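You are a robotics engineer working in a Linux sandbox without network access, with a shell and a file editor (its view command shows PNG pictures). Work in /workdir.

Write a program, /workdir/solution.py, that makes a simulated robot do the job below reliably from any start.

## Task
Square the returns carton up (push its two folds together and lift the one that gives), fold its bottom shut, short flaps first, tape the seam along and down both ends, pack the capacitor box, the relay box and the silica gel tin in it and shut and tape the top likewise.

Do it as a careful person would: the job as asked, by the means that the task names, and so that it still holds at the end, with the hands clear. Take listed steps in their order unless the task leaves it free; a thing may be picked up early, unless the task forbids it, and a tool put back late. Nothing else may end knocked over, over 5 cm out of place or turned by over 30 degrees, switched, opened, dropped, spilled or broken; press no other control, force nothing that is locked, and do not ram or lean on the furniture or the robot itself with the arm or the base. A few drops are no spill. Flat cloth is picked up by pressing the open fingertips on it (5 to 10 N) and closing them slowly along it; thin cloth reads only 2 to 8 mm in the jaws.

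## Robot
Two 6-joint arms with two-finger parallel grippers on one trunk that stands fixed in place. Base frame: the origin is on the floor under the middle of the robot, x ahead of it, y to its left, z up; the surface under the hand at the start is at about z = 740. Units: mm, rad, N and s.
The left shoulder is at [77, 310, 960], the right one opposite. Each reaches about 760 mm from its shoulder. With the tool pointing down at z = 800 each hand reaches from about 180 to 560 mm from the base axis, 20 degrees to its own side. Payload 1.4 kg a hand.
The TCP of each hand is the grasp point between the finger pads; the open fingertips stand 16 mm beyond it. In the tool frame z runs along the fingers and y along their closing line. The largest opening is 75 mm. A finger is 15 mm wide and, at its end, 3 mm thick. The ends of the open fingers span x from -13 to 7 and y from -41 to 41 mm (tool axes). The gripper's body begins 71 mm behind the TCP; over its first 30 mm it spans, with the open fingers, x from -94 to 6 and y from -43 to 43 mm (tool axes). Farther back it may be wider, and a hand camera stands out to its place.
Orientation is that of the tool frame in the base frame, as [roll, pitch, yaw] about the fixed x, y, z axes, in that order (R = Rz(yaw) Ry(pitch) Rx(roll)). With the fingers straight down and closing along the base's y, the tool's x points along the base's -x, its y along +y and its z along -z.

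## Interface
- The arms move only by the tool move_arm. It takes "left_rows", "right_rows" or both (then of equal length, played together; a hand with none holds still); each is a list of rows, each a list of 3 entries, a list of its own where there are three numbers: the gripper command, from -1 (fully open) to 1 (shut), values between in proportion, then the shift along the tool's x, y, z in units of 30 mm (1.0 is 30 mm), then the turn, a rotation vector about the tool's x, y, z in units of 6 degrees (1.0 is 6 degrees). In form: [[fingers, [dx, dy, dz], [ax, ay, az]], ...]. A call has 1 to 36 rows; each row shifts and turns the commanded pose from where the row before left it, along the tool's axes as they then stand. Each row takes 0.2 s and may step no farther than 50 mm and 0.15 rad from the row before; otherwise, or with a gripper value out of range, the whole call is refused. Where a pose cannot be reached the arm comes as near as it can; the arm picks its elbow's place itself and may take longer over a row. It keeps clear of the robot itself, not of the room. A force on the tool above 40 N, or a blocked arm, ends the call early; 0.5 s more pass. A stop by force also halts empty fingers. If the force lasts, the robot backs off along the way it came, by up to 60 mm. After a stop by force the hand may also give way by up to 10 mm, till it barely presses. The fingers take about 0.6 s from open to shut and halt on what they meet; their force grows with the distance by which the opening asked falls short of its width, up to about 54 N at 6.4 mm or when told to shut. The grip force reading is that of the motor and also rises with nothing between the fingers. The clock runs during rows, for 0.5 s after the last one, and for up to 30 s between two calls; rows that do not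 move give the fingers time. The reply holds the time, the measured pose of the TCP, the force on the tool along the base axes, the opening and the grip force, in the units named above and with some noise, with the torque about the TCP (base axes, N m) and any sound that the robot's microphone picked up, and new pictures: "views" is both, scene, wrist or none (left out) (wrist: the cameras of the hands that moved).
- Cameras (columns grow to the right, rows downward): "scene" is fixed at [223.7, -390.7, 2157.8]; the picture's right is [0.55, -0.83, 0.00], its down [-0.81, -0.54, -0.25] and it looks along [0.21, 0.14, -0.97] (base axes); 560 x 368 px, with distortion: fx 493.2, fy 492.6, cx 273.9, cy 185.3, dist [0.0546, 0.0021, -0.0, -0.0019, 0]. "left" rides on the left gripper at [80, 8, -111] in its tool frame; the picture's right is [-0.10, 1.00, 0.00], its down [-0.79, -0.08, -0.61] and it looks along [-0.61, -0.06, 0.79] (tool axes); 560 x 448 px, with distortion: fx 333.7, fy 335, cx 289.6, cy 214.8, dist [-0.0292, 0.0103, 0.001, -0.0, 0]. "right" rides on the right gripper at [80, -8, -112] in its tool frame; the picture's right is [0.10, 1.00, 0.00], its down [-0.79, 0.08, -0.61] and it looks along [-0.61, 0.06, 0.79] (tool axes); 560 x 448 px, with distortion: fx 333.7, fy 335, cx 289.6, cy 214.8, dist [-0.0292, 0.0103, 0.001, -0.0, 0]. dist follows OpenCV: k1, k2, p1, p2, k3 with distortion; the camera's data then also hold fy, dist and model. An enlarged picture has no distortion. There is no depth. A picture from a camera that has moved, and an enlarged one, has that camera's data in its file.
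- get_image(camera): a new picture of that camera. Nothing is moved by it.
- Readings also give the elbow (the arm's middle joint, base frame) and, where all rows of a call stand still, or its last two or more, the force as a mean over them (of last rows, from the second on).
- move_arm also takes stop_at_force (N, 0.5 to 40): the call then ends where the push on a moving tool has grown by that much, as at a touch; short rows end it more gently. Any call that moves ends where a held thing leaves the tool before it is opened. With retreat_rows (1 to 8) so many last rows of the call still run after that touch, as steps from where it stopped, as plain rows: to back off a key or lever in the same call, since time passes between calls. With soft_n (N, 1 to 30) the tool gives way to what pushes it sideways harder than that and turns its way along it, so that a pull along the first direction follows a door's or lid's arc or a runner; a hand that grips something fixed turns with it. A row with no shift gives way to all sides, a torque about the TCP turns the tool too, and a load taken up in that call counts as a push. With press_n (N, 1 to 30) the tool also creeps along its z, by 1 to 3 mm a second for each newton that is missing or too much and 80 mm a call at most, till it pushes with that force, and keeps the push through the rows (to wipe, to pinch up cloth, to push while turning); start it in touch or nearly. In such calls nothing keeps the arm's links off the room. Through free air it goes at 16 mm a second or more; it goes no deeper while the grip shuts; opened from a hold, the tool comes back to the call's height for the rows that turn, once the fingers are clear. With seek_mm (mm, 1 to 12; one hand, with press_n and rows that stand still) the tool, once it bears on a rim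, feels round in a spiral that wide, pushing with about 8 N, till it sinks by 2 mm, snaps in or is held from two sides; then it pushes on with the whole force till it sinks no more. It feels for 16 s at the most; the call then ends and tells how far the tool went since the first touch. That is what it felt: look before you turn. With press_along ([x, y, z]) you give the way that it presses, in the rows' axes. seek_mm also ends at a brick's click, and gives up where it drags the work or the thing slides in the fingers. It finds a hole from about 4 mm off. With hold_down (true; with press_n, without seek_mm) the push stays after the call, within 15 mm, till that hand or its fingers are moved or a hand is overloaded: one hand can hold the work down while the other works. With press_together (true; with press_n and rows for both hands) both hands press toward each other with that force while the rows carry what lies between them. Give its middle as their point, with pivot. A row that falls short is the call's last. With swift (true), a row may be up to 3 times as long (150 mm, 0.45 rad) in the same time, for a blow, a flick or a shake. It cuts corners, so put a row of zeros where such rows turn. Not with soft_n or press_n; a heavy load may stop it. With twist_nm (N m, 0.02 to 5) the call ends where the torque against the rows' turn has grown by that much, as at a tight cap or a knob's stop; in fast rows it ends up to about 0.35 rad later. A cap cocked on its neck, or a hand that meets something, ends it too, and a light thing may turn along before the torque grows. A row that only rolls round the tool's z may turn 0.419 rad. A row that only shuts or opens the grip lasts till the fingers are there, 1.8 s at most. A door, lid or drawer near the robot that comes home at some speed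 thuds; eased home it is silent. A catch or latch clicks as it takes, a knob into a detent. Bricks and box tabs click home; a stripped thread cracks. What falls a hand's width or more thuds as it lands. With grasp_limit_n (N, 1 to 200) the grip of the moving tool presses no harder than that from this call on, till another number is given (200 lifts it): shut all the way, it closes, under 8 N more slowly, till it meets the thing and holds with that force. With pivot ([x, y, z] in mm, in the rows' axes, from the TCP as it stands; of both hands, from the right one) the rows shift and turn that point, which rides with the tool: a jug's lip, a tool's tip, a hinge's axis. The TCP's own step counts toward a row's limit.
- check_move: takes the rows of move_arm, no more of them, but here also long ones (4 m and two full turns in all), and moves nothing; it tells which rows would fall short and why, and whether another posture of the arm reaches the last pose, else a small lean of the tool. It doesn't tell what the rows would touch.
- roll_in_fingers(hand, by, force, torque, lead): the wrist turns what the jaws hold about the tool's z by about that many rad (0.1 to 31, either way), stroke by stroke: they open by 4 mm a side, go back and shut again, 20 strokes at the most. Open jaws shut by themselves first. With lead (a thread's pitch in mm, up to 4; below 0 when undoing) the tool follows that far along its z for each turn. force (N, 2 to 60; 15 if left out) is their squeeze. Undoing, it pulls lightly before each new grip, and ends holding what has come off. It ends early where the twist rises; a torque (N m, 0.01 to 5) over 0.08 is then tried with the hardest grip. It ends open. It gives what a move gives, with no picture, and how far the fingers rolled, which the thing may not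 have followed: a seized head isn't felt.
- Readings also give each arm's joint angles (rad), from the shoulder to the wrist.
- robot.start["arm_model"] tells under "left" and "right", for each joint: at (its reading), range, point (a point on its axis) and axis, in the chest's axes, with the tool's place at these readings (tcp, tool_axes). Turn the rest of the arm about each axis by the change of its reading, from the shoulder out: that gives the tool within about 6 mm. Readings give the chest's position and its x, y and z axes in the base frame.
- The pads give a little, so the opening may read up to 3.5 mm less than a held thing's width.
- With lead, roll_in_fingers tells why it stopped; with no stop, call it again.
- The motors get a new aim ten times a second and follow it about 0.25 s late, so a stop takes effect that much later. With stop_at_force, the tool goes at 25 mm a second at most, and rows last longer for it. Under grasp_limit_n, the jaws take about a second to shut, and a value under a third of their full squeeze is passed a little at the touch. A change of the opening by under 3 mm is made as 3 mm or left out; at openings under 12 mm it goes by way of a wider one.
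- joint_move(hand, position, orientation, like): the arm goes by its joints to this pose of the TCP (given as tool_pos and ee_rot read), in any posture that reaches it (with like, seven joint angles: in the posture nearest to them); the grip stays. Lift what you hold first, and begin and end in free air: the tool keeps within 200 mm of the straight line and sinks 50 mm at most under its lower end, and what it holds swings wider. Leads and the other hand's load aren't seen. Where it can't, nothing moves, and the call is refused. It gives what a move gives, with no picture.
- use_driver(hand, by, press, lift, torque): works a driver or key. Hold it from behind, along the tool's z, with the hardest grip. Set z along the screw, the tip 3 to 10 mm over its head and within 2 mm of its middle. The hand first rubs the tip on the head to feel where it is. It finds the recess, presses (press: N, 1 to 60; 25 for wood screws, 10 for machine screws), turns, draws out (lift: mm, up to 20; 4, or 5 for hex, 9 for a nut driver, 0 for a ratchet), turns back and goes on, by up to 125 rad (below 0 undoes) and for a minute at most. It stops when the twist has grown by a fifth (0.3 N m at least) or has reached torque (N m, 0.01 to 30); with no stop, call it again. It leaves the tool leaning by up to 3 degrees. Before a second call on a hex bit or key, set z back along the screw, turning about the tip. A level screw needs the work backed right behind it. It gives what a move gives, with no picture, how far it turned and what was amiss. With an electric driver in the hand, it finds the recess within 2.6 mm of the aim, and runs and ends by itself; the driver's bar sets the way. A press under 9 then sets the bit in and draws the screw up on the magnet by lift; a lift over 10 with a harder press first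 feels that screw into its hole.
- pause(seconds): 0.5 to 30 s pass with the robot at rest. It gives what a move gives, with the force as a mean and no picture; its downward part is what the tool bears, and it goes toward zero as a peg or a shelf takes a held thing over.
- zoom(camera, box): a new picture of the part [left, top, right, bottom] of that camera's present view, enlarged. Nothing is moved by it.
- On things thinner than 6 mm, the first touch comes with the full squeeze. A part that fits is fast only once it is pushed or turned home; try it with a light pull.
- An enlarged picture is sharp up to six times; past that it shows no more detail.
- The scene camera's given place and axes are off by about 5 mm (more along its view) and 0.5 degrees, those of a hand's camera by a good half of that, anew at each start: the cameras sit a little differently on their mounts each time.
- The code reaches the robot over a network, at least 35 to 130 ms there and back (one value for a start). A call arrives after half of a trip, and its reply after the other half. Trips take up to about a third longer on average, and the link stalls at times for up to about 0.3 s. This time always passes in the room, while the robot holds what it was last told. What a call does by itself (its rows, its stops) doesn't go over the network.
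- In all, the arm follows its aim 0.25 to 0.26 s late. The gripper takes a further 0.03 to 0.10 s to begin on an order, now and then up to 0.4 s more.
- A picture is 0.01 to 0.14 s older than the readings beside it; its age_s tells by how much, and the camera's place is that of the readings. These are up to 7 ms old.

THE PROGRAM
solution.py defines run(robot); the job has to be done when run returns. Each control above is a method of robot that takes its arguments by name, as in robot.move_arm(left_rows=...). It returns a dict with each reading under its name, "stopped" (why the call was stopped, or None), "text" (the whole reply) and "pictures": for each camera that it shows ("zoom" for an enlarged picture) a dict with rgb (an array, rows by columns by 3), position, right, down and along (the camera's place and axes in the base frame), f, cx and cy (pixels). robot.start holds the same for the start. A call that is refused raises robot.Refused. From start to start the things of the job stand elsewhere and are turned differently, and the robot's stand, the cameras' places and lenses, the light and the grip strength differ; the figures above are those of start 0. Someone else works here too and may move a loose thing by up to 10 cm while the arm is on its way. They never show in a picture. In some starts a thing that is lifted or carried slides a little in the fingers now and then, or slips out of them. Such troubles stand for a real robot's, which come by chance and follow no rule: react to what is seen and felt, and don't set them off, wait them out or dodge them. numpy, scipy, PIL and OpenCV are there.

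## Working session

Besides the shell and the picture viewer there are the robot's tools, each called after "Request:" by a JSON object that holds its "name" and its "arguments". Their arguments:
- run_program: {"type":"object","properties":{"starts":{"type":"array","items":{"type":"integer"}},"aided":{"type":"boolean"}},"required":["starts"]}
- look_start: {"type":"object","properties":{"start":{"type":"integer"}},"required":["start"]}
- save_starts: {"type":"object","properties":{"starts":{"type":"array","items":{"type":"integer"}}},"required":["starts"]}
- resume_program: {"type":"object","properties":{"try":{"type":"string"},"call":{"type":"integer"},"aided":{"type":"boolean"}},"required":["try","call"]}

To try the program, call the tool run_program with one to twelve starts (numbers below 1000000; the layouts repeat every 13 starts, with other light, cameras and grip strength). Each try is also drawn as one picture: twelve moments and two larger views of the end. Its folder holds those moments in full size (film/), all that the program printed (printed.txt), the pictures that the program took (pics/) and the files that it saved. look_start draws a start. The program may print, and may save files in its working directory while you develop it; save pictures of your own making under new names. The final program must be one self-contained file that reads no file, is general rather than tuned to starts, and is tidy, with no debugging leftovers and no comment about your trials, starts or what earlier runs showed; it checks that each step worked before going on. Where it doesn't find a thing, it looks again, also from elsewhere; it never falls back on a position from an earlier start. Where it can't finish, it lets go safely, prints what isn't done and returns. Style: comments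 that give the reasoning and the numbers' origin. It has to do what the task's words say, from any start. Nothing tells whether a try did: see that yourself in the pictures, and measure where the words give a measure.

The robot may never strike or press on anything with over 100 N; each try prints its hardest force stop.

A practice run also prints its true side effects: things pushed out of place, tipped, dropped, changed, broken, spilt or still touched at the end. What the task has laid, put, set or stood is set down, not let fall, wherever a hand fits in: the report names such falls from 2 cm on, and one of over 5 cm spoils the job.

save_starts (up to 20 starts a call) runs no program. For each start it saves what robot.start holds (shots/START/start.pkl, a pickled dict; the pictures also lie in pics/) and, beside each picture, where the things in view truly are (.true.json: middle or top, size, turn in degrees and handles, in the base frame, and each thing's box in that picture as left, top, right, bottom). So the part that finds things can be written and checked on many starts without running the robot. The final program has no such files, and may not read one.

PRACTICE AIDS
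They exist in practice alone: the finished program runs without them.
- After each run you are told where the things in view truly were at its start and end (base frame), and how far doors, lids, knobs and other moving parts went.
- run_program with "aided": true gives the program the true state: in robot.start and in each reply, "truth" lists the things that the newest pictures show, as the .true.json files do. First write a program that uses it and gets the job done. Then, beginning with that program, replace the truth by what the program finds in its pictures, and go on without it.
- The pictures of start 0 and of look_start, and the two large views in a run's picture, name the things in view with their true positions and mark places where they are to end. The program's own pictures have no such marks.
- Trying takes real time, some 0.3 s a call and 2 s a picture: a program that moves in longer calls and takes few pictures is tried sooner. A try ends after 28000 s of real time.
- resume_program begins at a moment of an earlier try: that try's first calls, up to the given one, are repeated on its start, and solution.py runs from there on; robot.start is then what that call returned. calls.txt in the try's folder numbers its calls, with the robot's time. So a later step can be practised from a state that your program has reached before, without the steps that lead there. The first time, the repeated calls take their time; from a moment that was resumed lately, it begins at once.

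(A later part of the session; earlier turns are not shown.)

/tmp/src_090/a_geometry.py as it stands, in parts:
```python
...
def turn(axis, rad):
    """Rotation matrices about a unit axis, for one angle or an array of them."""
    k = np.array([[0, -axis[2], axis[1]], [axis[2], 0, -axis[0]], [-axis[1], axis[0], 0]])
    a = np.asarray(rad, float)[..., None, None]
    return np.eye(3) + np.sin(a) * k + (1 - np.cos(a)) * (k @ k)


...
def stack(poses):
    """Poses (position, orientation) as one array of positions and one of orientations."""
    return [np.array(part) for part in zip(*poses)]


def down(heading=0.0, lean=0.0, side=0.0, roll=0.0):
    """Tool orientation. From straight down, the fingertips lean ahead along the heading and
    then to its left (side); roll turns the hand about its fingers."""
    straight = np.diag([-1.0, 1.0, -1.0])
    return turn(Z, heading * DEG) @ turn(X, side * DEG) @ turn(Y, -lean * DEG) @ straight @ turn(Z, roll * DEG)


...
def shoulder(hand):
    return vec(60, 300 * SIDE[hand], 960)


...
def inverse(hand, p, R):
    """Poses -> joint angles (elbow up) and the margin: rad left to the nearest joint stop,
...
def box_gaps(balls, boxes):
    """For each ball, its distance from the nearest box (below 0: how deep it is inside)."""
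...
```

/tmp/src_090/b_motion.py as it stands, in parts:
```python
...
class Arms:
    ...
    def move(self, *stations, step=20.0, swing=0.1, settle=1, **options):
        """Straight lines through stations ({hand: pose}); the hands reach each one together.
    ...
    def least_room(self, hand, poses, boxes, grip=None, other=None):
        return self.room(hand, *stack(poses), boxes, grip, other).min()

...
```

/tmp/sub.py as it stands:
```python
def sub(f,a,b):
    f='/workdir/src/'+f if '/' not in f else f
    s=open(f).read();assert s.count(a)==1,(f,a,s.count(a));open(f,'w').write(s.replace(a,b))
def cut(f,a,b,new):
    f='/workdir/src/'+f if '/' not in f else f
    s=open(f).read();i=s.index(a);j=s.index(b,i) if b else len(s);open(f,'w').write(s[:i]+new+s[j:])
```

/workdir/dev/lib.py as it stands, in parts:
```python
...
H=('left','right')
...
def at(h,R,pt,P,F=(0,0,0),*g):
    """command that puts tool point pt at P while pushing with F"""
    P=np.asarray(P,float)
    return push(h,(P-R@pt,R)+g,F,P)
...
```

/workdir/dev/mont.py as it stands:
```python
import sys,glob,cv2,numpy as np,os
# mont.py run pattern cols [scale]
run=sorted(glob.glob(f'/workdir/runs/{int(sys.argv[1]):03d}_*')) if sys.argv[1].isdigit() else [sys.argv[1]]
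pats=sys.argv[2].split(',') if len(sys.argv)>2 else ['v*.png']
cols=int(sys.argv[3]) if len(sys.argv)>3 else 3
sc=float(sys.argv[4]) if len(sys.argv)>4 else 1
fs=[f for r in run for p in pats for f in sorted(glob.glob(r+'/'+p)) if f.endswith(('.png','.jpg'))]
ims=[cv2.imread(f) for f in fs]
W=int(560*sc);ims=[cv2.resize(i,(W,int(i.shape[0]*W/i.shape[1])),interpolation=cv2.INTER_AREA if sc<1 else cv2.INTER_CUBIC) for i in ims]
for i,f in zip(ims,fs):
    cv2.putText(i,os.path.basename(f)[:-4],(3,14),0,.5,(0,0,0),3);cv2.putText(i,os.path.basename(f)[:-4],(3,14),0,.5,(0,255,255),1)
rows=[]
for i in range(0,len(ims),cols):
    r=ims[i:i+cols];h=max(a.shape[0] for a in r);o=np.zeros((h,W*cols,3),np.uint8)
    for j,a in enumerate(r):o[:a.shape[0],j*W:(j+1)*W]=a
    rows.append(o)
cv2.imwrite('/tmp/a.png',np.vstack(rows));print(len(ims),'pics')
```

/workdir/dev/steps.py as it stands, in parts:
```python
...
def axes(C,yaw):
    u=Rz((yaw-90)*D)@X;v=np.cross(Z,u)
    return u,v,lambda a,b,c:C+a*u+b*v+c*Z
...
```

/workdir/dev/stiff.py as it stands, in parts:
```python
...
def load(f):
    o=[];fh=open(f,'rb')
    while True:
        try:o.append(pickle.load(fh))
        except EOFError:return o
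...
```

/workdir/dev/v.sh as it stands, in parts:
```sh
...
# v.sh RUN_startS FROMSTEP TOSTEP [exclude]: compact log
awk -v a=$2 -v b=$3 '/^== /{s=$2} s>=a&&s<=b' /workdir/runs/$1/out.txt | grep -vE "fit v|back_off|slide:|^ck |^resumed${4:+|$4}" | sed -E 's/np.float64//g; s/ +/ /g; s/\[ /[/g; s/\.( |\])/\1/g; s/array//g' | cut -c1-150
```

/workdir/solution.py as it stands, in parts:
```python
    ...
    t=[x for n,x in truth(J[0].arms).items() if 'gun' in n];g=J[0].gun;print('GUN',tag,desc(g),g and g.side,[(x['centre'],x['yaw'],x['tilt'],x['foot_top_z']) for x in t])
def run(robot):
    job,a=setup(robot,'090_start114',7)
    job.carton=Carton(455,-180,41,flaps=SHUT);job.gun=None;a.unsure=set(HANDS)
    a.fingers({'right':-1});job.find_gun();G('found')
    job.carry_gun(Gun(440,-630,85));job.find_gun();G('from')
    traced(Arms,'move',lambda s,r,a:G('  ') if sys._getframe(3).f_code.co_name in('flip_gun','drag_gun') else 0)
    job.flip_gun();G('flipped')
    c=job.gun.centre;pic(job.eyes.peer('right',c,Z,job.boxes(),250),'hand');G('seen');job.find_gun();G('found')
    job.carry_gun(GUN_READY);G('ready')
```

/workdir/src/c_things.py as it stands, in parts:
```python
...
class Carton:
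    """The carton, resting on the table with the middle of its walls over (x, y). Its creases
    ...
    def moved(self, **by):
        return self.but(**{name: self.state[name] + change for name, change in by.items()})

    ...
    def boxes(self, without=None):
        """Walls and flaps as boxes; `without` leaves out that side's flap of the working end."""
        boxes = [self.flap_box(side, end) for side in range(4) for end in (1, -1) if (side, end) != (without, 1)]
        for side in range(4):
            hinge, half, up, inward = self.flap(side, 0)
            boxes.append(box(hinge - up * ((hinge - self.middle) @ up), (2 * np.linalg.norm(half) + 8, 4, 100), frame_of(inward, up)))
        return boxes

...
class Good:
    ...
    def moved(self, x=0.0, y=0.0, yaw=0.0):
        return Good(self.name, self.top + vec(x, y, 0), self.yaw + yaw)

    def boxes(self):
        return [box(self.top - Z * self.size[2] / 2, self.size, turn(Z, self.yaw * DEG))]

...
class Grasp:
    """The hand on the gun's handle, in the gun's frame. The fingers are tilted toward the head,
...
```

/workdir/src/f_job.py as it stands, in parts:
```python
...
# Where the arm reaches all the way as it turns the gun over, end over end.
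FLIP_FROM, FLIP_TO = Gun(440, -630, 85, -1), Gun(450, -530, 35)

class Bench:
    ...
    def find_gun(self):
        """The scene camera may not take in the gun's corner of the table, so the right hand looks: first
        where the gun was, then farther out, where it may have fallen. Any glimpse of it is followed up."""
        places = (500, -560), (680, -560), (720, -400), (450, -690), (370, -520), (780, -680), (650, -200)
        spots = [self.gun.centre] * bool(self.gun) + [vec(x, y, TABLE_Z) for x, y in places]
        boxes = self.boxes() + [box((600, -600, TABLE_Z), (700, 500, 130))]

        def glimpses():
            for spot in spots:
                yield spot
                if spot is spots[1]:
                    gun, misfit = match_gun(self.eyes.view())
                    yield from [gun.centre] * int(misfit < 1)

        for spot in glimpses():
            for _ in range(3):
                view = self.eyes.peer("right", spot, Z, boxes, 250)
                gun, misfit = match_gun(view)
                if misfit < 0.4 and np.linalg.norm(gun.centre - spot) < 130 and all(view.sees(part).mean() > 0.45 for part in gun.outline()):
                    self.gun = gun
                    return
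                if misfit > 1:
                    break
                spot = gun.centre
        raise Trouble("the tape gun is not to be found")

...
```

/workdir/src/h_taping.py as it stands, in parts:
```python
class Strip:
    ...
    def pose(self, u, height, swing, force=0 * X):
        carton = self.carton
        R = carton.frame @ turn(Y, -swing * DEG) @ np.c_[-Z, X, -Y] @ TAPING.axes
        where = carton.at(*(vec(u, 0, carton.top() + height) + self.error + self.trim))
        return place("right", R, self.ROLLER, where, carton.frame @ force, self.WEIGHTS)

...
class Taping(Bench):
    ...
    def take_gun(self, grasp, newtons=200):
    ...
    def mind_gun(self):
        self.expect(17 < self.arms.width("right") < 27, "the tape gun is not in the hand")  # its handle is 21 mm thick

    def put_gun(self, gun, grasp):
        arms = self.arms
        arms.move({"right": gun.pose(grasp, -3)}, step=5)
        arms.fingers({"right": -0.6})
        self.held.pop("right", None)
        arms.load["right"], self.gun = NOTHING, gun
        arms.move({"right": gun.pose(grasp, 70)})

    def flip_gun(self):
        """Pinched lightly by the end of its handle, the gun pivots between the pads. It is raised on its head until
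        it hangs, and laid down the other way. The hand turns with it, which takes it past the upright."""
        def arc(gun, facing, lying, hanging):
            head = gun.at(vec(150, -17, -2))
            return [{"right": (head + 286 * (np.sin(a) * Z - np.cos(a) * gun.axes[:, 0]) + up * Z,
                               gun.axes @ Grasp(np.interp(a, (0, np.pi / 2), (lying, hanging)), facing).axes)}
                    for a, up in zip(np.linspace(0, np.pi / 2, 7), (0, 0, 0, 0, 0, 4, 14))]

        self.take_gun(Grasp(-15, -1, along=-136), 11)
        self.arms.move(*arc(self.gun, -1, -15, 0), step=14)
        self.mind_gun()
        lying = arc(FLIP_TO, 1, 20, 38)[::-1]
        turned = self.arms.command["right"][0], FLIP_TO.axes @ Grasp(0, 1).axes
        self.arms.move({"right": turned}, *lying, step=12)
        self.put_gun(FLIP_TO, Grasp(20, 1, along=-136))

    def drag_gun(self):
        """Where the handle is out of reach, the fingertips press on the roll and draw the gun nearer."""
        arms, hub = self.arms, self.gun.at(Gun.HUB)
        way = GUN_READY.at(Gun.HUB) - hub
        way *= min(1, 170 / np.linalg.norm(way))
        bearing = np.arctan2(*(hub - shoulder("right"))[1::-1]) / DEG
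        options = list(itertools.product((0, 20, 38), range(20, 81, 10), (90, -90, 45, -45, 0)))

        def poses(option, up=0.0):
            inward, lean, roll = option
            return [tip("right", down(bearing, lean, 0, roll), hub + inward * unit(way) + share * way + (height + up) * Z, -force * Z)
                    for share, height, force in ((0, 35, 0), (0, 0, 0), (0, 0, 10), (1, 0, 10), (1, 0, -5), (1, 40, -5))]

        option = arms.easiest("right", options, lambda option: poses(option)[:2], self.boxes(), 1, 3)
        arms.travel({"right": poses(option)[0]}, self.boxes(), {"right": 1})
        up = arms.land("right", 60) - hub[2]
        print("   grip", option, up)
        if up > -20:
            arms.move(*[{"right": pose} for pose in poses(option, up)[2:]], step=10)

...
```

View /tmp/a.png

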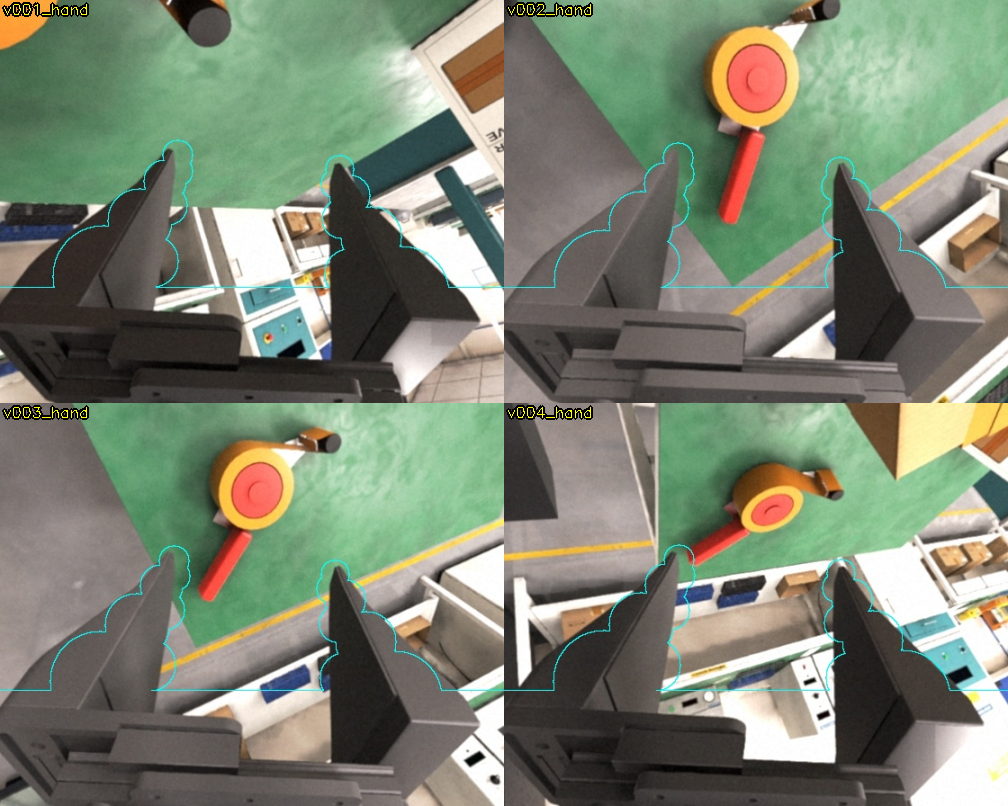

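```bash
cd /workdir; python3 - <<'E'
import sys;sys.path.insert(0,'dev')
from sub import *
sub('f_job.py','spots = [self.gun.centre] * bool(self.gun) + [','spots = ([self.gun.centre] if self.gun else []) + [')
E
sed -i 's/^def run(robot):/def run(robot):\n  try:run2(robot)\n  except Exception:traceback.print_exc(file=sys.stdout,limit=-2)\ndef run2(robot):/' solution.py; rm /tmp/a.png
```

```text
(no output)
```

Request:
{"name": "resume_program", "arguments": {"try": "090_start114", "call": 238, "aided": true}}

```text
start 114: the program ran to its end; ended at 585 s after 19 calls; force stops 0; side effects: none; picture: runs/097_start114/film.png
truly, at the start (base frame, mm): returns carton middle [425.0, -95.0, 742.0], turned -68.0 degrees; capacitor box middle [579.0, 131.0, 769.0], turned 138.0 degrees; returns carton inside top [383.0, -112.0, 828.0], turned -68.0 degrees; relay box middle [448.0, 200.0, 766.0], turned -92.0 degrees; silica gel tin middle [369.0, 128.0, 771.0], turned -112.0 degrees; returns carton left bottom flap middle [328.0, -96.0, 749.0], turned to 0.0 degrees (shut 90.0, open 0.0); returns carton front bottom flap middle [337.0, -130.0, 742.0], turned to 0.0 degrees (shut 90.0, open 0.0); returns carton left wall middle [412.0, -63.0, 749.0], turned to 2.0 degrees (shut 90.0, open 0.0); returns carton back bottom flap middle [400.0, -288.0, 752.0], turned to 0.0 degrees (shut 90.0, open 0.0); returns carton left top flap middle [495.0, -30.0, 749.0], turned to 0.0 degrees (shut 90.0, open 0.0); returns carton front top flap middle [512.0, -61.0, 742.0], turned to 0.0 degrees (shut 90.0, open 0.0); returns carton back wall middle [487.0, -253.0, 752.0], turned to 178.0 degrees (shut 90.0, open 0.0); returns board middle [446.0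, 200.0, 744.0], turned -92.0 degrees; returns carton back top flap middle [574.0, -219.0, 752.0], turned to 0.0 degrees (shut 90.0, open 0.0)
truly, at the end (base frame, mm): capacitor box middle [579.0, 131.0, 769.0], turned 138.0 degrees; returns carton inside top [455.0, -179.0, 921.0], turned -48.0 degrees; relay box middle [448.0, 200.0, 766.0], turned -92.0 degrees; silica gel tin middle [369.0, 128.0, 771.0], turned -112.0 degrees; red tape gun middle [447.0, -640.0, 769.0], turned 86.0 degrees; returns board middle [446.0, 200.0, 744.0], turned -92.0 degrees; returns carton left wall middle [375.0, -89.0, 876.0], turned to 89.3 degrees (shut 90.0, open 0.0); returns carton left bottom flap middle [403.0, -121.0, 923.0], turned to 89.9 degrees (shut 90.0, open 0.0); returns carton right bottom flap middle [508.0, -239.0, 923.0], turned to 89.9 degrees (shut 90.0, open 0.0); returns carton left top flap middle [376.0, -89.0, 787.0], turned to 0.6 degrees (shut 90.0, open 0.0); returns carton front bottom flap middle [423.0, -208.0, 927.0], turned to 90.2 degrees (shut 90.0, open 0.0); returns carton front top flap middle [390.0, -237.0, 783.0], turned to -0.7 degrees (shut 90.0, open 0.0); returns carton back bottom flap middle [489.0, -152.0, 928.0], turned to 88.9 degrees (shut 90.0, open 0.0); returns carton back wall middle [522.0, -123.0, 876.0], turned to 90.7 degrees (shut 90.0, open 0.0)
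truly, parts that move: returns carton left bottom flap turns from 90 (shut) to 0 (open) degrees: 0 at the start, 0 to 89.9 on the way, 89.9 at the end; returns carton front bottom flap turns from 90 (shut) to 0 (open) degrees: 0 at the start, 0 to 90.2 on the way, 90.2 at the end; returns carton left wall turns from 90 (shut) to 0 (open) degrees: 2 at the start, 2 to 89.3 on the way, 89.3 at the end; returns carton back bottom flap turns from 90 (shut) to 0 (open) degrees: 0 at the start, 0 to 88.9 on the way, 88.9 at the end; returns carton left top flap turns from 90 (shut) to 0 (open) degrees: 0 at the start, 0 to 0.6 on the way, 0.6 at the end; returns carton front top flap turns from 90 (shut) to 0 (open) degrees: 0 at the start, -0.7 to 0 on the way, -0.7 at the end; returns carton back wall turns from 90 (shut) to 0 (open) degrees: 178 at the start, 90.7 to 178 on the way, 90.7 at the end; returns carton back top flap turns from 90 (shut) to 0 (open) degrees: 0 at the start, 0 to 0 on the way, 0 at the end
```

```bash
cd /workdir; grep -E "GUN|flip_gun|grip|fit|stopped|thud|Error|Trouble" runs/097_start114/out.txt | cut -c1-130; python3 dev/mont.py runs '097_start114/v*.jpg' 4 0.5
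```

```text
   fit v001_fit G(430,-540,y45) 0.050
GUN found G(430,-540,y45) 1 [([432.0, -550.0, 769.0], 44.0, 0, [740.0, 798.0])]
   grip [-15.   1.  20.] 6 12.0
   fit v002_fit G(430,-537,y46) 0.142
   fit v003_fit G(442,-626,y87) 0.080
GUN from G(442,-626,y87) 1 [([447.0, -640.0, 769.0], 86.0, 0, [740.0, 798.0])]
    raise Trouble("a pose is out of the %s arm's reach" % hand)
dbg.Trouble: a pose is out of the right arm's reach
3 pics
```

```bash
cd /workdir; cat > /tmp/t5.py <<'E'
import sys;sys.path.insert(0,'/workdir/dev')
from dbg import *
job=pickle.load(open('runs/090_start114/ck_7.pkl','rb'))[0];a=job.arms
B=Carton(420,-212,39,flaps=SHUT).boxes()
def arc(gun,f,l,h):
    head=gun.at(vec(150,-17,-2))
    return [(head+286*(np.sin(t)*Z-np.cos(t)*gun.axes[:,0])+up*Z,gun.axes@Grasp(np.interp(t,(0,np.pi/2),(l,h)),f).axes) for t,up in zip(np.linspace(0,np.pi/2,7),(0,0,0,0,0,4,14))]
res=[]
for x,y,yaw,f,l,h in itertools.product(range(400,521,30),range(-640,-519,30),range(40,121,15),(-1,1),(-45,-30,-15,0,15),(-15,0,15,30)):
    g=Gun(x,y,yaw,-1);P=arc(g,f,l,h)+[g.pose(Grasp(l,f,along=-136),70)]
    m=inverse('right',*stack(P))[1].min()
    if m>.12:
        gap=box_gaps((g.at(vec(150,-17,0))+60*Z,62),B)
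        if gap>15:res.append((round(m,2),x,y,yaw,f,l,h,round(float(gap))))
for f in(-1,1):
  for h in(0,15,30):print(sorted([r for r in res if r[4]==f and r[6]==h])[::-1][:5])
res=[]
for x,y,yaw,f,l,h in itertools.product(range(430,521,30),range(-600,-470,30),range(20,81,15),(1,),(-15,0,15,30),(30,40)):
    g=Gun(x,y,yaw);P=arc(g,f,l,h)+[g.pose(Grasp(l,f,along=-136),70)]
    res.append((round(inverse('right',*stack(P))[1].min(),2),x,y,yaw,f,l,h))
print(sorted(res)[::-1][:12])
E
python3 /tmp/t5.py | sed 's/np.float64//g'
```

```text
[]
[]
[]
[]
[]
[]
[((0.09), 430, -480, 50, 1, 30, 40), ((0.07), 430, -480, 50, 1, 15, 40), ((0.04), 430, -480, 50, 1, 0, 40), ((0.02), 460, -480, 50, 1, 30, 40), ((0.02), 460, -480, 50, 1, 15, 40), ((0.02), 430, -480, 50, 1, -15, 40), ((-0.0), 430, -540, 35, 1, 30, 40), ((-0.0), 430, -540, 35, 1, 15, 40), ((-0.0), 430, -540, 35, 1, 0, 40), ((-0.0), 430, -540, 35, 1, -15, 40), ((-0.02), 460, -480, 50, 1, 0, 40), ((-0.03), 430, -510, 50, 1, 30, 40)]
```

```bash
cd /workdir; cat > /tmp/t6.py <<'E'
import sys;sys.path.insert(0,'/workdir/dev')
from dbg import *
np.set_printoptions(linewidth=200,precision=2,suppress=True)
for z in(1030,1055):
  for lean in(0,15,30,45,60):
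    print(z,lean,[round(float(inverse('right',shoulder('right')+turn(Z,-.5)@vec(r,0,z-960),down(-.5/DEG,lean))[1]),2) for r in range(250,620,40)])
for roll in(0,60,120,180):
  print(roll,[round(float(inverse('right',shoulder('right')+turn(Z,-.5)@vec(r,0,1045-960),down(-.5/DEG,20,0,roll))[1]),2) for r in range(250,620,40)])
E
python3 /tmp/t6.py
```

```text
1030 0 [0.02, -0.02, -0.08, -0.22, -0.46, -0.39, -0.46, -0.63, -0.81, -0.99]
1030 15 [0.26, 0.27, 0.25, 0.21, 0.12, -0.19, -0.2, -0.37, -0.54, -0.71]
1030 30 [0.44, 0.56, 0.58, 0.53, 0.39, 0.24, 0.09, -0.07, -0.24, -0.41]
1030 45 [0.16, 0.36, 0.56, 0.76, 0.69, 0.55, 0.4, 0.24, 0.08, -0.09]
1030 60 [-0.08, 0.12, 0.32, 0.52, 0.72, 0.87, 0.72, 0.56, 0.39, 0.22]
1055 0 [-0.09, -0.13, -0.21, -0.61, -0.53, -0.45, -0.53, -0.7, -0.87, -1.04]
1055 15 [0.16, 0.17, 0.15, 0.09, -0.03, -0.22, -0.28, -0.44, -0.6, -0.77]
1055 30 [0.42, 0.46, 0.48, 0.43, 0.3, 0.16, 0.01, -0.15, -0.31, -0.47]
1055 45 [0.16, 0.36, 0.56, 0.72, 0.6, 0.46, 0.32, 0.17, 0.01, -0.16]
1055 60 [-0.08, 0.12, 0.32, 0.52, 0.72, 0.78, 0.64, 0.49, 0.32, 0.16]
0 [0.28, 0.3, 0.3, 0.27, 0.15, 0.0, -0.15, -0.31, -0.48, -0.65]
60 [0.29, 0.32, 0.33, 0.32, 0.25, 0.1, -0.11, -0.22, -0.38, -0.55]
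120 [0.17, 0.13, 0.11, 0.09, 0.07, 0.06, 0.05, -0.0, -0.17, -0.33]
180 [-1.08, -1.08, -1.08, -1.08, -1.08, -1.08, -1.08, -1.08, -1.08, -1.08]
```

```bash
cd /workdir; cat > /tmp/t5.py <<'E'
import sys;sys.path.insert(0,'/workdir/dev')
from dbg import *
B=Carton(420,-212,39,flaps=SHUT).boxes()
def arc(gun,f,l,h):
    head=gun.at(vec(150,-17,-2))
    return [(head+286*(np.sin(t)*Z-np.cos(t)*gun.axes[:,0])+up*Z,gun.axes@Grasp(np.interp(t,(0,np.pi/2),(l,h)),f).axes) for t,up in zip(np.linspace(0,np.pi/2,7),(0,0,0,0,0,4,14))]
res=[]
for x,y,yaw,f,l,h in itertools.product(range(460,521,20),range(-620,-519,25),range(120,166,15),(-1,),(-45,-30),(-25,-32,-40)):
    g=Gun(x,y,yaw,-1);P=arc(g,f,l,h)+[g.pose(Grasp(l,f,along=-136),70)]
    m=inverse('right',*stack(P))[1].min();H=g.at(vec(150,-17,0))
    gap=box_gaps((H+60*Z,62),B)
    if gap>10 and H[0]>365:res.append((round(m,2),x,y,yaw,l,h,round(float(gap))))
for h in(-25,-32):print(sorted([r for r in res if r[5]==h])[::-1][:5])
res=[]
for x,y,yaw,f,l,h in itertools.product(range(420,481,20),range(-560,-470,25),range(-45,16,15),(1,),(0,15),(55,65)):
    g=Gun(x,y,yaw);P=arc(g,f,l,h)+[g.pose(Grasp(l,f,along=-136),70)]
    res.append((round(inverse('right',*stack(P))[1].min(),2),x,y,yaw,l,h))
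print(sorted(res)[::-1][:16])
E
python3 /tmp/t5.py | sed 's/np.float64//g'
```

```text
[((-0.66), 520, -570, 120, -30, -25, 22), ((-0.68), 500, -570, 120, -30, -25, 24), ((-0.69), 460, -545, 120, -30, -25, 21), ((-0.7), 520, -595, 120, -30, -25, 47), ((-0.7), 480, -570, 120, -30, -25, 31)]
[((-0.66), 520, -570, 120, -30, -32, 22), ((-0.68), 500, -570, 120, -30, -32, 24), ((-0.69), 460, -545, 120, -30, -32, 21), ((-0.7), 520, -595, 120, -30, -32, 47), ((-0.7), 480, -570, 120, -30, -32, 31)]
[((-0.43), 420, -560, 15, 15, 55), ((-0.43), 420, -560, 15, 0, 55), ((-0.45), 440, -560, 15, 15, 55), ((-0.45), 440, -560, 15, 0, 55), ((-0.47), 420, -535, 15, 15, 55), ((-0.47), 420, -535, 15, 0, 55), ((-0.48), 460, -560, 15, 15, 55), ((-0.48), 460, -560, 15, 0, 55), ((-0.49), 440, -535, 15, 15, 55), ((-0.49), 440, -535, 15, 0, 55), ((-0.5), 480, -560, 15, 15, 55), ((-0.5), 480, -560, 15, 0, 55), ((-0.52), 460, -535, 15, 15, 55), ((-0.52), 460, -535, 15, 0, 55), ((-0.52), 420, -510, 15, 15, 55), ((-0.52), 420, -510, 15, 0, 55)]
```

```bash
cd /workdir; sed -i 's/range(120,166,15),(-1,)/range(120,166,15),(1,)/; s/range(-45,16,15),(1,)/range(-45,16,15),(-1,)/' /tmp/t5.py; python3 /tmp/t5.py | sed 's/np.float64//g'
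```

```text
[((0.2), 460, -545, 120, -45, -25, 21), ((0.19), 460, -570, 120, -45, -25, 41), ((0.14), 500, -520, 135, -45, -25, 15), ((0.12), 460, -595, 120, -45, -25, 62), ((0.11), 480, -570, 120, -45, -25, 31)]
[((0.31), 460, -545, 120, -45, -32, 21), ((0.24), 460, -570, 120, -45, -32, 41), ((0.19), 500, -520, 135, -45, -32, 15), ((0.17), 460, -595, 120, -45, -32, 62), ((0.16), 480, -570, 120, -45, -32, 31)]
[((0.47), 420, -485, -45, 15, 65), ((0.47), 420, -485, -45, 0, 65), ((0.46), 420, -485, -30, 15, 65), ((0.46), 420, -485, -30, 0, 65), ((0.44), 420, -485, -15, 15, 65), ((0.44), 420, -485, -15, 0, 65), ((0.42), 420, -510, -45, 15, 65), ((0.42), 420, -510, -45, 0, 65), ((0.41), 420, -485, 0, 15, 65), ((0.41), 420, -485, 0, 0, 65), ((0.4), 440, -485, -45, 15, 65), ((0.4), 440, -485, -45, 0, 65), ((0.4), 420, -510, -30, 15, 65), ((0.4), 420, -510, -30, 0, 65), ((0.38), 440, -485, -30, 15, 65), ((0.38), 440, -485, -30, 0, 65)]
```

```bash
cd /workdir; cat > /tmp/t5.py <<'E'
import sys;sys.path.insert(0,'/workdir/dev')
from dbg import *
job=pickle.load(open('runs/090_start114/ck_7.pkl','rb'))[0];a=job.arms
B=Carton(435,-196,39,flaps=SHUT).boxes()
res=[]
for x,y,yaw,l,h,d in itertools.product(range(420,501,20),range(-620,-519,20),range(105,136,10),(-20,-28),(-35,-42),(160,200)):
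    g0=Gun(x,y,yaw,-1);ms=[]
    for g in(g0,g0.moved(x=15,y=-15,yaw=-8),g0.moved(x=15,y=-15,yaw=8)):
        p=g.at(vec(-136,-17,-2));P=[(p+u*g.axes[:,0]+z*Z,g.axes@Grasp(t,1).axes) for u,z,t in((0,0,l),(0,70,l),(40,150,(l+h)/2),(d,300,h))]
        ms.append(inverse('right',*stack(P))[1].min())
    H=g0.at(vec(150,-30,0));gap=box_gaps((H+60*Z,30),B)
    if gap>25 and H[0]>360:res.append((round(min(ms),2),x,y,yaw,l,h,d,round(float(gap)),a.least_room('right',[g0.pose(Grasp(l,1,along=-136))],g0.boxes()[:2],-.6).round()))
for l in(-20,-28):print(*sorted([r for r in res if r[4]==l])[::-1][:6],sep='\n')
E
python3 /tmp/t5.py | sed 's/np.float64//g'
```

```text
((-0.08), 440, -520, 105, -20, -35, 200, 47, (13.0))
((-0.08), 440, -520, 105, -20, -35, 160, 47, (13.0))
((-0.08), 440, -520, 105, -20, -42, 200, 47, (13.0))
((-0.08), 440, -520, 105, -20, -42, 160, 47, (13.0))
((-0.14), 440, -540, 105, -20, -35, 200, 60, (6.0))
((-0.14), 440, -540, 105, -20, -35, 160, 60, (6.0))
((0.07), 440, -520, 105, -28, -35, 200, 47, (11.0))
((0.07), 440, -520, 105, -28, -35, 160, 47, (11.0))
((0.07), 440, -520, 105, -28, -42, 200, 47, (11.0))
((0.07), 440, -520, 105, -28, -42, 160, 47, (11.0))
((0.01), 440, -540, 105, -28, -35, 200, 60, (11.0))
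((0.01), 440, -540, 105, -28, -35, 160, 60, (11.0))
```

```bash
cd /workdir; sed -i 's/-136/-100/g; s/(40,150,(l+h)\/2),(d,300,h)/(35,130,(l+h)\/2),(d,262,h)/; s/(160,200)/(140,170)/; s/range(420,501,20)/range(320,481,20)/; s/H\[0\]>360/H[0]>240/; s/^for l in.*/for x in range(320,481,40):print(*sorted([r for r in res if r[1]==x and r[2]==-540-20*((480-x)\/\/50)])[::-1][:2])/' /tmp/t5.py; python3 /tmp/t5.py | sed 's/np.float64//g'
```

```text
((0.38), 320, -600, 105, -28, -35, 170, 191, (11.0)) ((0.38), 320, -600, 105, -28, -35, 140, 191, (11.0))
((0.33), 360, -580, 105, -28, -35, 170, 147, (11.0)) ((0.33), 360, -580, 105, -28, -35, 140, 147, (11.0))
((0.26), 400, -560, 105, -28, -35, 170, 104, (11.0)) ((0.26), 400, -560, 105, -28, -35, 140, 104, (11.0))
((0.17), 440, -540, 105, -28, -35, 170, 60, (11.0)) ((0.17), 440, -540, 105, -28, -35, 140, 60, (11.0))
((0.01), 480, -540, 105, -28, -35, 170, 33, (11.0)) ((0.01), 480, -540, 105, -28, -35, 140, 33, (11.0))
```

```bash
cd /workdir; cat > /tmp/e3.py <<'E'
import sys;sys.path.insert(0,'dev')
from sub import *
cut('h_taping.py','    def flip_gun(self):','    def drag_gun','''    def flip_gun(self):
        """Pinched lightly by its handle, the gun pivots between the pads. It is raised until it hangs head down,
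        and laid down the other way. The hand turns with it, which takes it past the upright."""
        def poses(gun, facing, stations):
            return [{"right": (gun.at(vec(ahead - 100, -17, up - 2)), gun.axes @ Grasp(tilt, facing).axes)} for ahead, up, tilt in stations]

        self.take_gun(Grasp(-28, 1, along=-100), 11)
        self.arms.move(*poses(self.gun, 1, ((35, 130, -30), (150, 262, -32))), step=14)
        self.mind_gun()
        # The head, 250 mm from the pads, stays where it meets the table.
        arc = [(250 - 250 * np.cos(angle * DEG), 250 * np.sin(angle * DEG), 0.6 * angle + 10) for angle in range(75, -1, -15)]
        self.arms.move(*poses(FLIP_TO, -1, [(250, 268, 66), *arc]), step=12)
        self.put_gun(FLIP_TO, Grasp(10, -1, along=-100))

''')
sub('f_job.py','Gun(440, -630, 85, -1), Gun(450, -530, 35)','Gun(425, -555, 108, -1), Gun(440, -490, -35)')
E
python3 /tmp/e3.py; sed -i 's/Gun(440,-630,85)/Gun(425,-555,108)/' solution.py
```

```text
(no output)
```

Request:
{"name": "resume_program", "arguments": {"try": "090_start114", "call": 238, "aided": true}}

```text
start 114: the program ran to its end; ended at 686 s after 82 calls; force stops 2, the hardest at 46 N; side effects: none; picture: runs/098_start114/film.png
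truly, at the start (base frame, mm): returns carton middle [425.0, -95.0, 742.0], turned -68.0 degrees; capacitor box middle [579.0, 131.0, 769.0], turned 138.0 degrees; returns carton inside top [383.0, -112.0, 828.0], turned -68.0 degrees; relay box middle [448.0, 200.0, 766.0], turned -92.0 degrees; silica gel tin middle [369.0, 128.0, 771.0], turned -112.0 degrees; returns carton left bottom flap middle [328.0, -96.0, 749.0], turned to 0.0 degrees (shut 90.0, open 0.0); returns carton front bottom flap middle [337.0, -130.0, 742.0], turned to 0.0 degrees (shut 90.0, open 0.0); returns carton left wall middle [412.0, -63.0, 749.0], turned to 2.0 degrees (shut 90.0, open 0.0); returns carton back bottom flap middle [400.0, -288.0, 752.0], turned to 0.0 degrees (shut 90.0, open 0.0); returns carton left top flap middle [495.0, -30.0, 749.0], turned to 0.0 degrees (shut 90.0, open 0.0); returns carton front top flap middle [512.0, -61.0, 742.0], turned to 0.0 degrees (shut 90.0, open 0.0); returns carton back wall middle [487.0, -253.0, 752.0], turned to 178.0 degrees (shut 90.0, open 0.0); returns board middle [446.0, 200.0, 744.0], turned -92.0 degrees; returns carton back top flap middle [574.0, -219.0, 752.0], turned to 0.0 degrees (shut 90.0, open 0.0)
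truly, at the end (base frame, mm): capacitor box middle [579.0, 131.0, 769.0], turned 138.0 degrees; returns carton inside top [441.0, -165.0, 921.0], turned -52.0 degrees; relay box middle [448.0, 200.0, 766.0], turned -92.0 degrees; silica gel tin middle [369.0, 128.0, 771.0], turned -112.0 degrees; returns carton right bottom flap middle [490.0, -227.0, 923.0], turned to 89.9 degrees (shut 90.0, open 0.0); returns board middle [446.0, 200.0, 744.0], turned -92.0 degrees; leaflet middle [906.0, -192.0, 873.0], turned -87.0 degrees; returns carton back wall middle [511.0, -113.0, 876.0], turned to 90.7 degrees (shut 90.0, open 0.0); returns carton back bottom flap middle [477.0, -139.0, 928.0], turned to 88.9 degrees (shut 90.0, open 0.0); red tape gun middle [402.0, -532.0, 789.0], turned 63.0 degrees; returns carton front bottom flap middle [407.0, -191.0, 927.0], turned to 90.1 degrees (shut 90.0, open 0.0); returns carton back top flap middle [510.0, -114.0, 783.0], turned to 1.3 degrees (shut 90.0, open 0.0); returns carton left wall middle [367.0, -69.0, 876.0], turned to 89.3 degrees (shut 90.0, open 0.0); returns carton front top flap middle [372.0, -218.0, 783.0], turned to -0.7 degrees (shut 90.0, open 0.0); returns carton left bottom flap middle [393.0, -103.0, 923.0], turned to 89.9 degrees (shut 90.0, open 0.0); returns carton left top flap middle [368.0, -69.0, 787.0], turned to 0.6 degrees (shut 90.0, open 0.0)
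truly, parts that move: returns carton left bottom flap turns from 90 (shut) to 0 (open) degrees: 0 at the start, 0 to 89.9 on the way, 89.9 at the end; returns carton front bottom flap turns from 90 (shut) to 0 (open) degrees: 0 at the start, 0 to 90.2 on the way, 90.1 at the end; returns carton left wall turns from 90 (shut) to 0 (open) degrees: 2 at the start, 2 to 89.3 on the way, 89.3 at the end; returns carton back bottom flap turns from 90 (shut) to 0 (open) degrees: 0 at the start, 0 to 88.9 on the way, 88.9 at the end; returns carton left top flap turns from 90 (shut) to 0 (open) degrees: 0 at the start, 0 to 0.6 on the way, 0.6 at the end; returns carton front top flap turns from 90 (shut) to 0 (open) degrees: 0 at the start, -0.7 to 0 on the way, -0.7 at the end; returns carton back wall turns from 90 (shut) to 0 (open) degrees: 178 at the start, 90.7 to 178 on the way, 90.7 at the end; returns carton back top flap turns from 90 (shut) to 0 (open) degrees: 0 at the start, 0 to 1.6 on the way, 1.3 at the end
```

```bash
cd /workdir; grep -E "GUN|flip_gun|grip|fit|stopped|thud|Error|Trouble" runs/098_start114/out.txt | cut -c1-130; python3 dev/mont.py runs '098_start114/v*.jpg' 4 0.5
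```

```text
   fit v001_fit G(430,-540,y46) 0.052
GUN found G(430,-540,y46) 1 [([432.0, -550.0, 769.0], 44.0, 0, [740.0, 798.0])]
   grip [-15.   1.   0.] 6 11.852240256826093
   fit v002_fit G(430,-538,y46) 0.070
   fit v003_fit G(425,-549,y107) 0.079
GUN from G(425,-549,y107) 1 [([433.0, -563.0, 769.0], 106.0, 0, [740.0, 798.0])]
   fit v004_fit G(425,-551,y107) 0.022
GUN    G(425,-551,y107) 1 [([433.0, -563.0, 769.0], 106.0, 0, [740.0, 798.0])]
GUN    G(425,-551,y107) 1 [([433.0, -563.0, 769.0], 106.0, 0, [740.0, 798.0])]
GUN    G(425,-551,y107) 1 [([433.0, -563.0, 769.0], 106.0, 0, [740.0, 798.0])]
   | stopped in row 9 (right hand): the force on the tool passed its limit at 46 N (the readings are from after the stop); the com
   | stopped in row 25 (right hand): the force on the tool passed its limit at 41 N (the readings are from after the stop); the co
GUN    G(425,-551,y107) 1 [([484.0, -431.0, 828.0], 71.0, 86, [673.0, 983.0])]
GUN    G(440,-490,y-35) 1 [([458.0, -432.0, 827.0], 72.0, 90, [671.0, 983.0])]
GUN flipped G(440,-490,y-35) 1 [([458.0, -432.0, 827.0], 72.0, 90, [671.0, 983.0])]
GUN seen G(440,-490,y-35) 1 [([402.0, -532.0, 789.0], 63.0, 90, [676.0, 903.0])]
   fit v006_fit G(354,-604,y28) 0.874
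   fit v007_fit G(409,-508,y50) 0.140
   fit v008_fit G(394,-520,y56) 0.967
   fit v009_fit G(314,-695,y-121) 0.388
   fit v010_fit G(408,-513,y50) 0.134
   fit v011_fit G(395,-519,y56) 0.953
   fit v012_fit G(369,-630,y66) 1.199
   fit v013_fit G(407,-511,y50) 0.160
   fit v014_fit G(394,-518,y56) 0.956
   fit v015_fit G(409,-508,y50) 0.152
   fit v016_fit G(980,-559,y-151) 1.905
   fit v017_fit G(951,-560,y-201) 4.391
   fit v018_fit G(400,-530,y53) 0.884
   fit v019_fit G(386,-516,y61) 0.731
   fit v020_fit G(319,-699,y-128) 0.405
   fit v021_fit G(384,-554,y-124) 0.901
   fit v022_fit G(388,-517,y60) 0.529
   fit v023_fit G(317,-695,y-131) 0.312
   fit v024_fit G(1132,-760,y-17) 4.757
   fit v025_fit G(908,-354,y70) 1.000
   fit v026_fit G(987,-127,y-161) 49.000
    raise Trouble("the tape gun is not to be found")
dbg.Trouble: the tape gun is not to be found
26 pics
```

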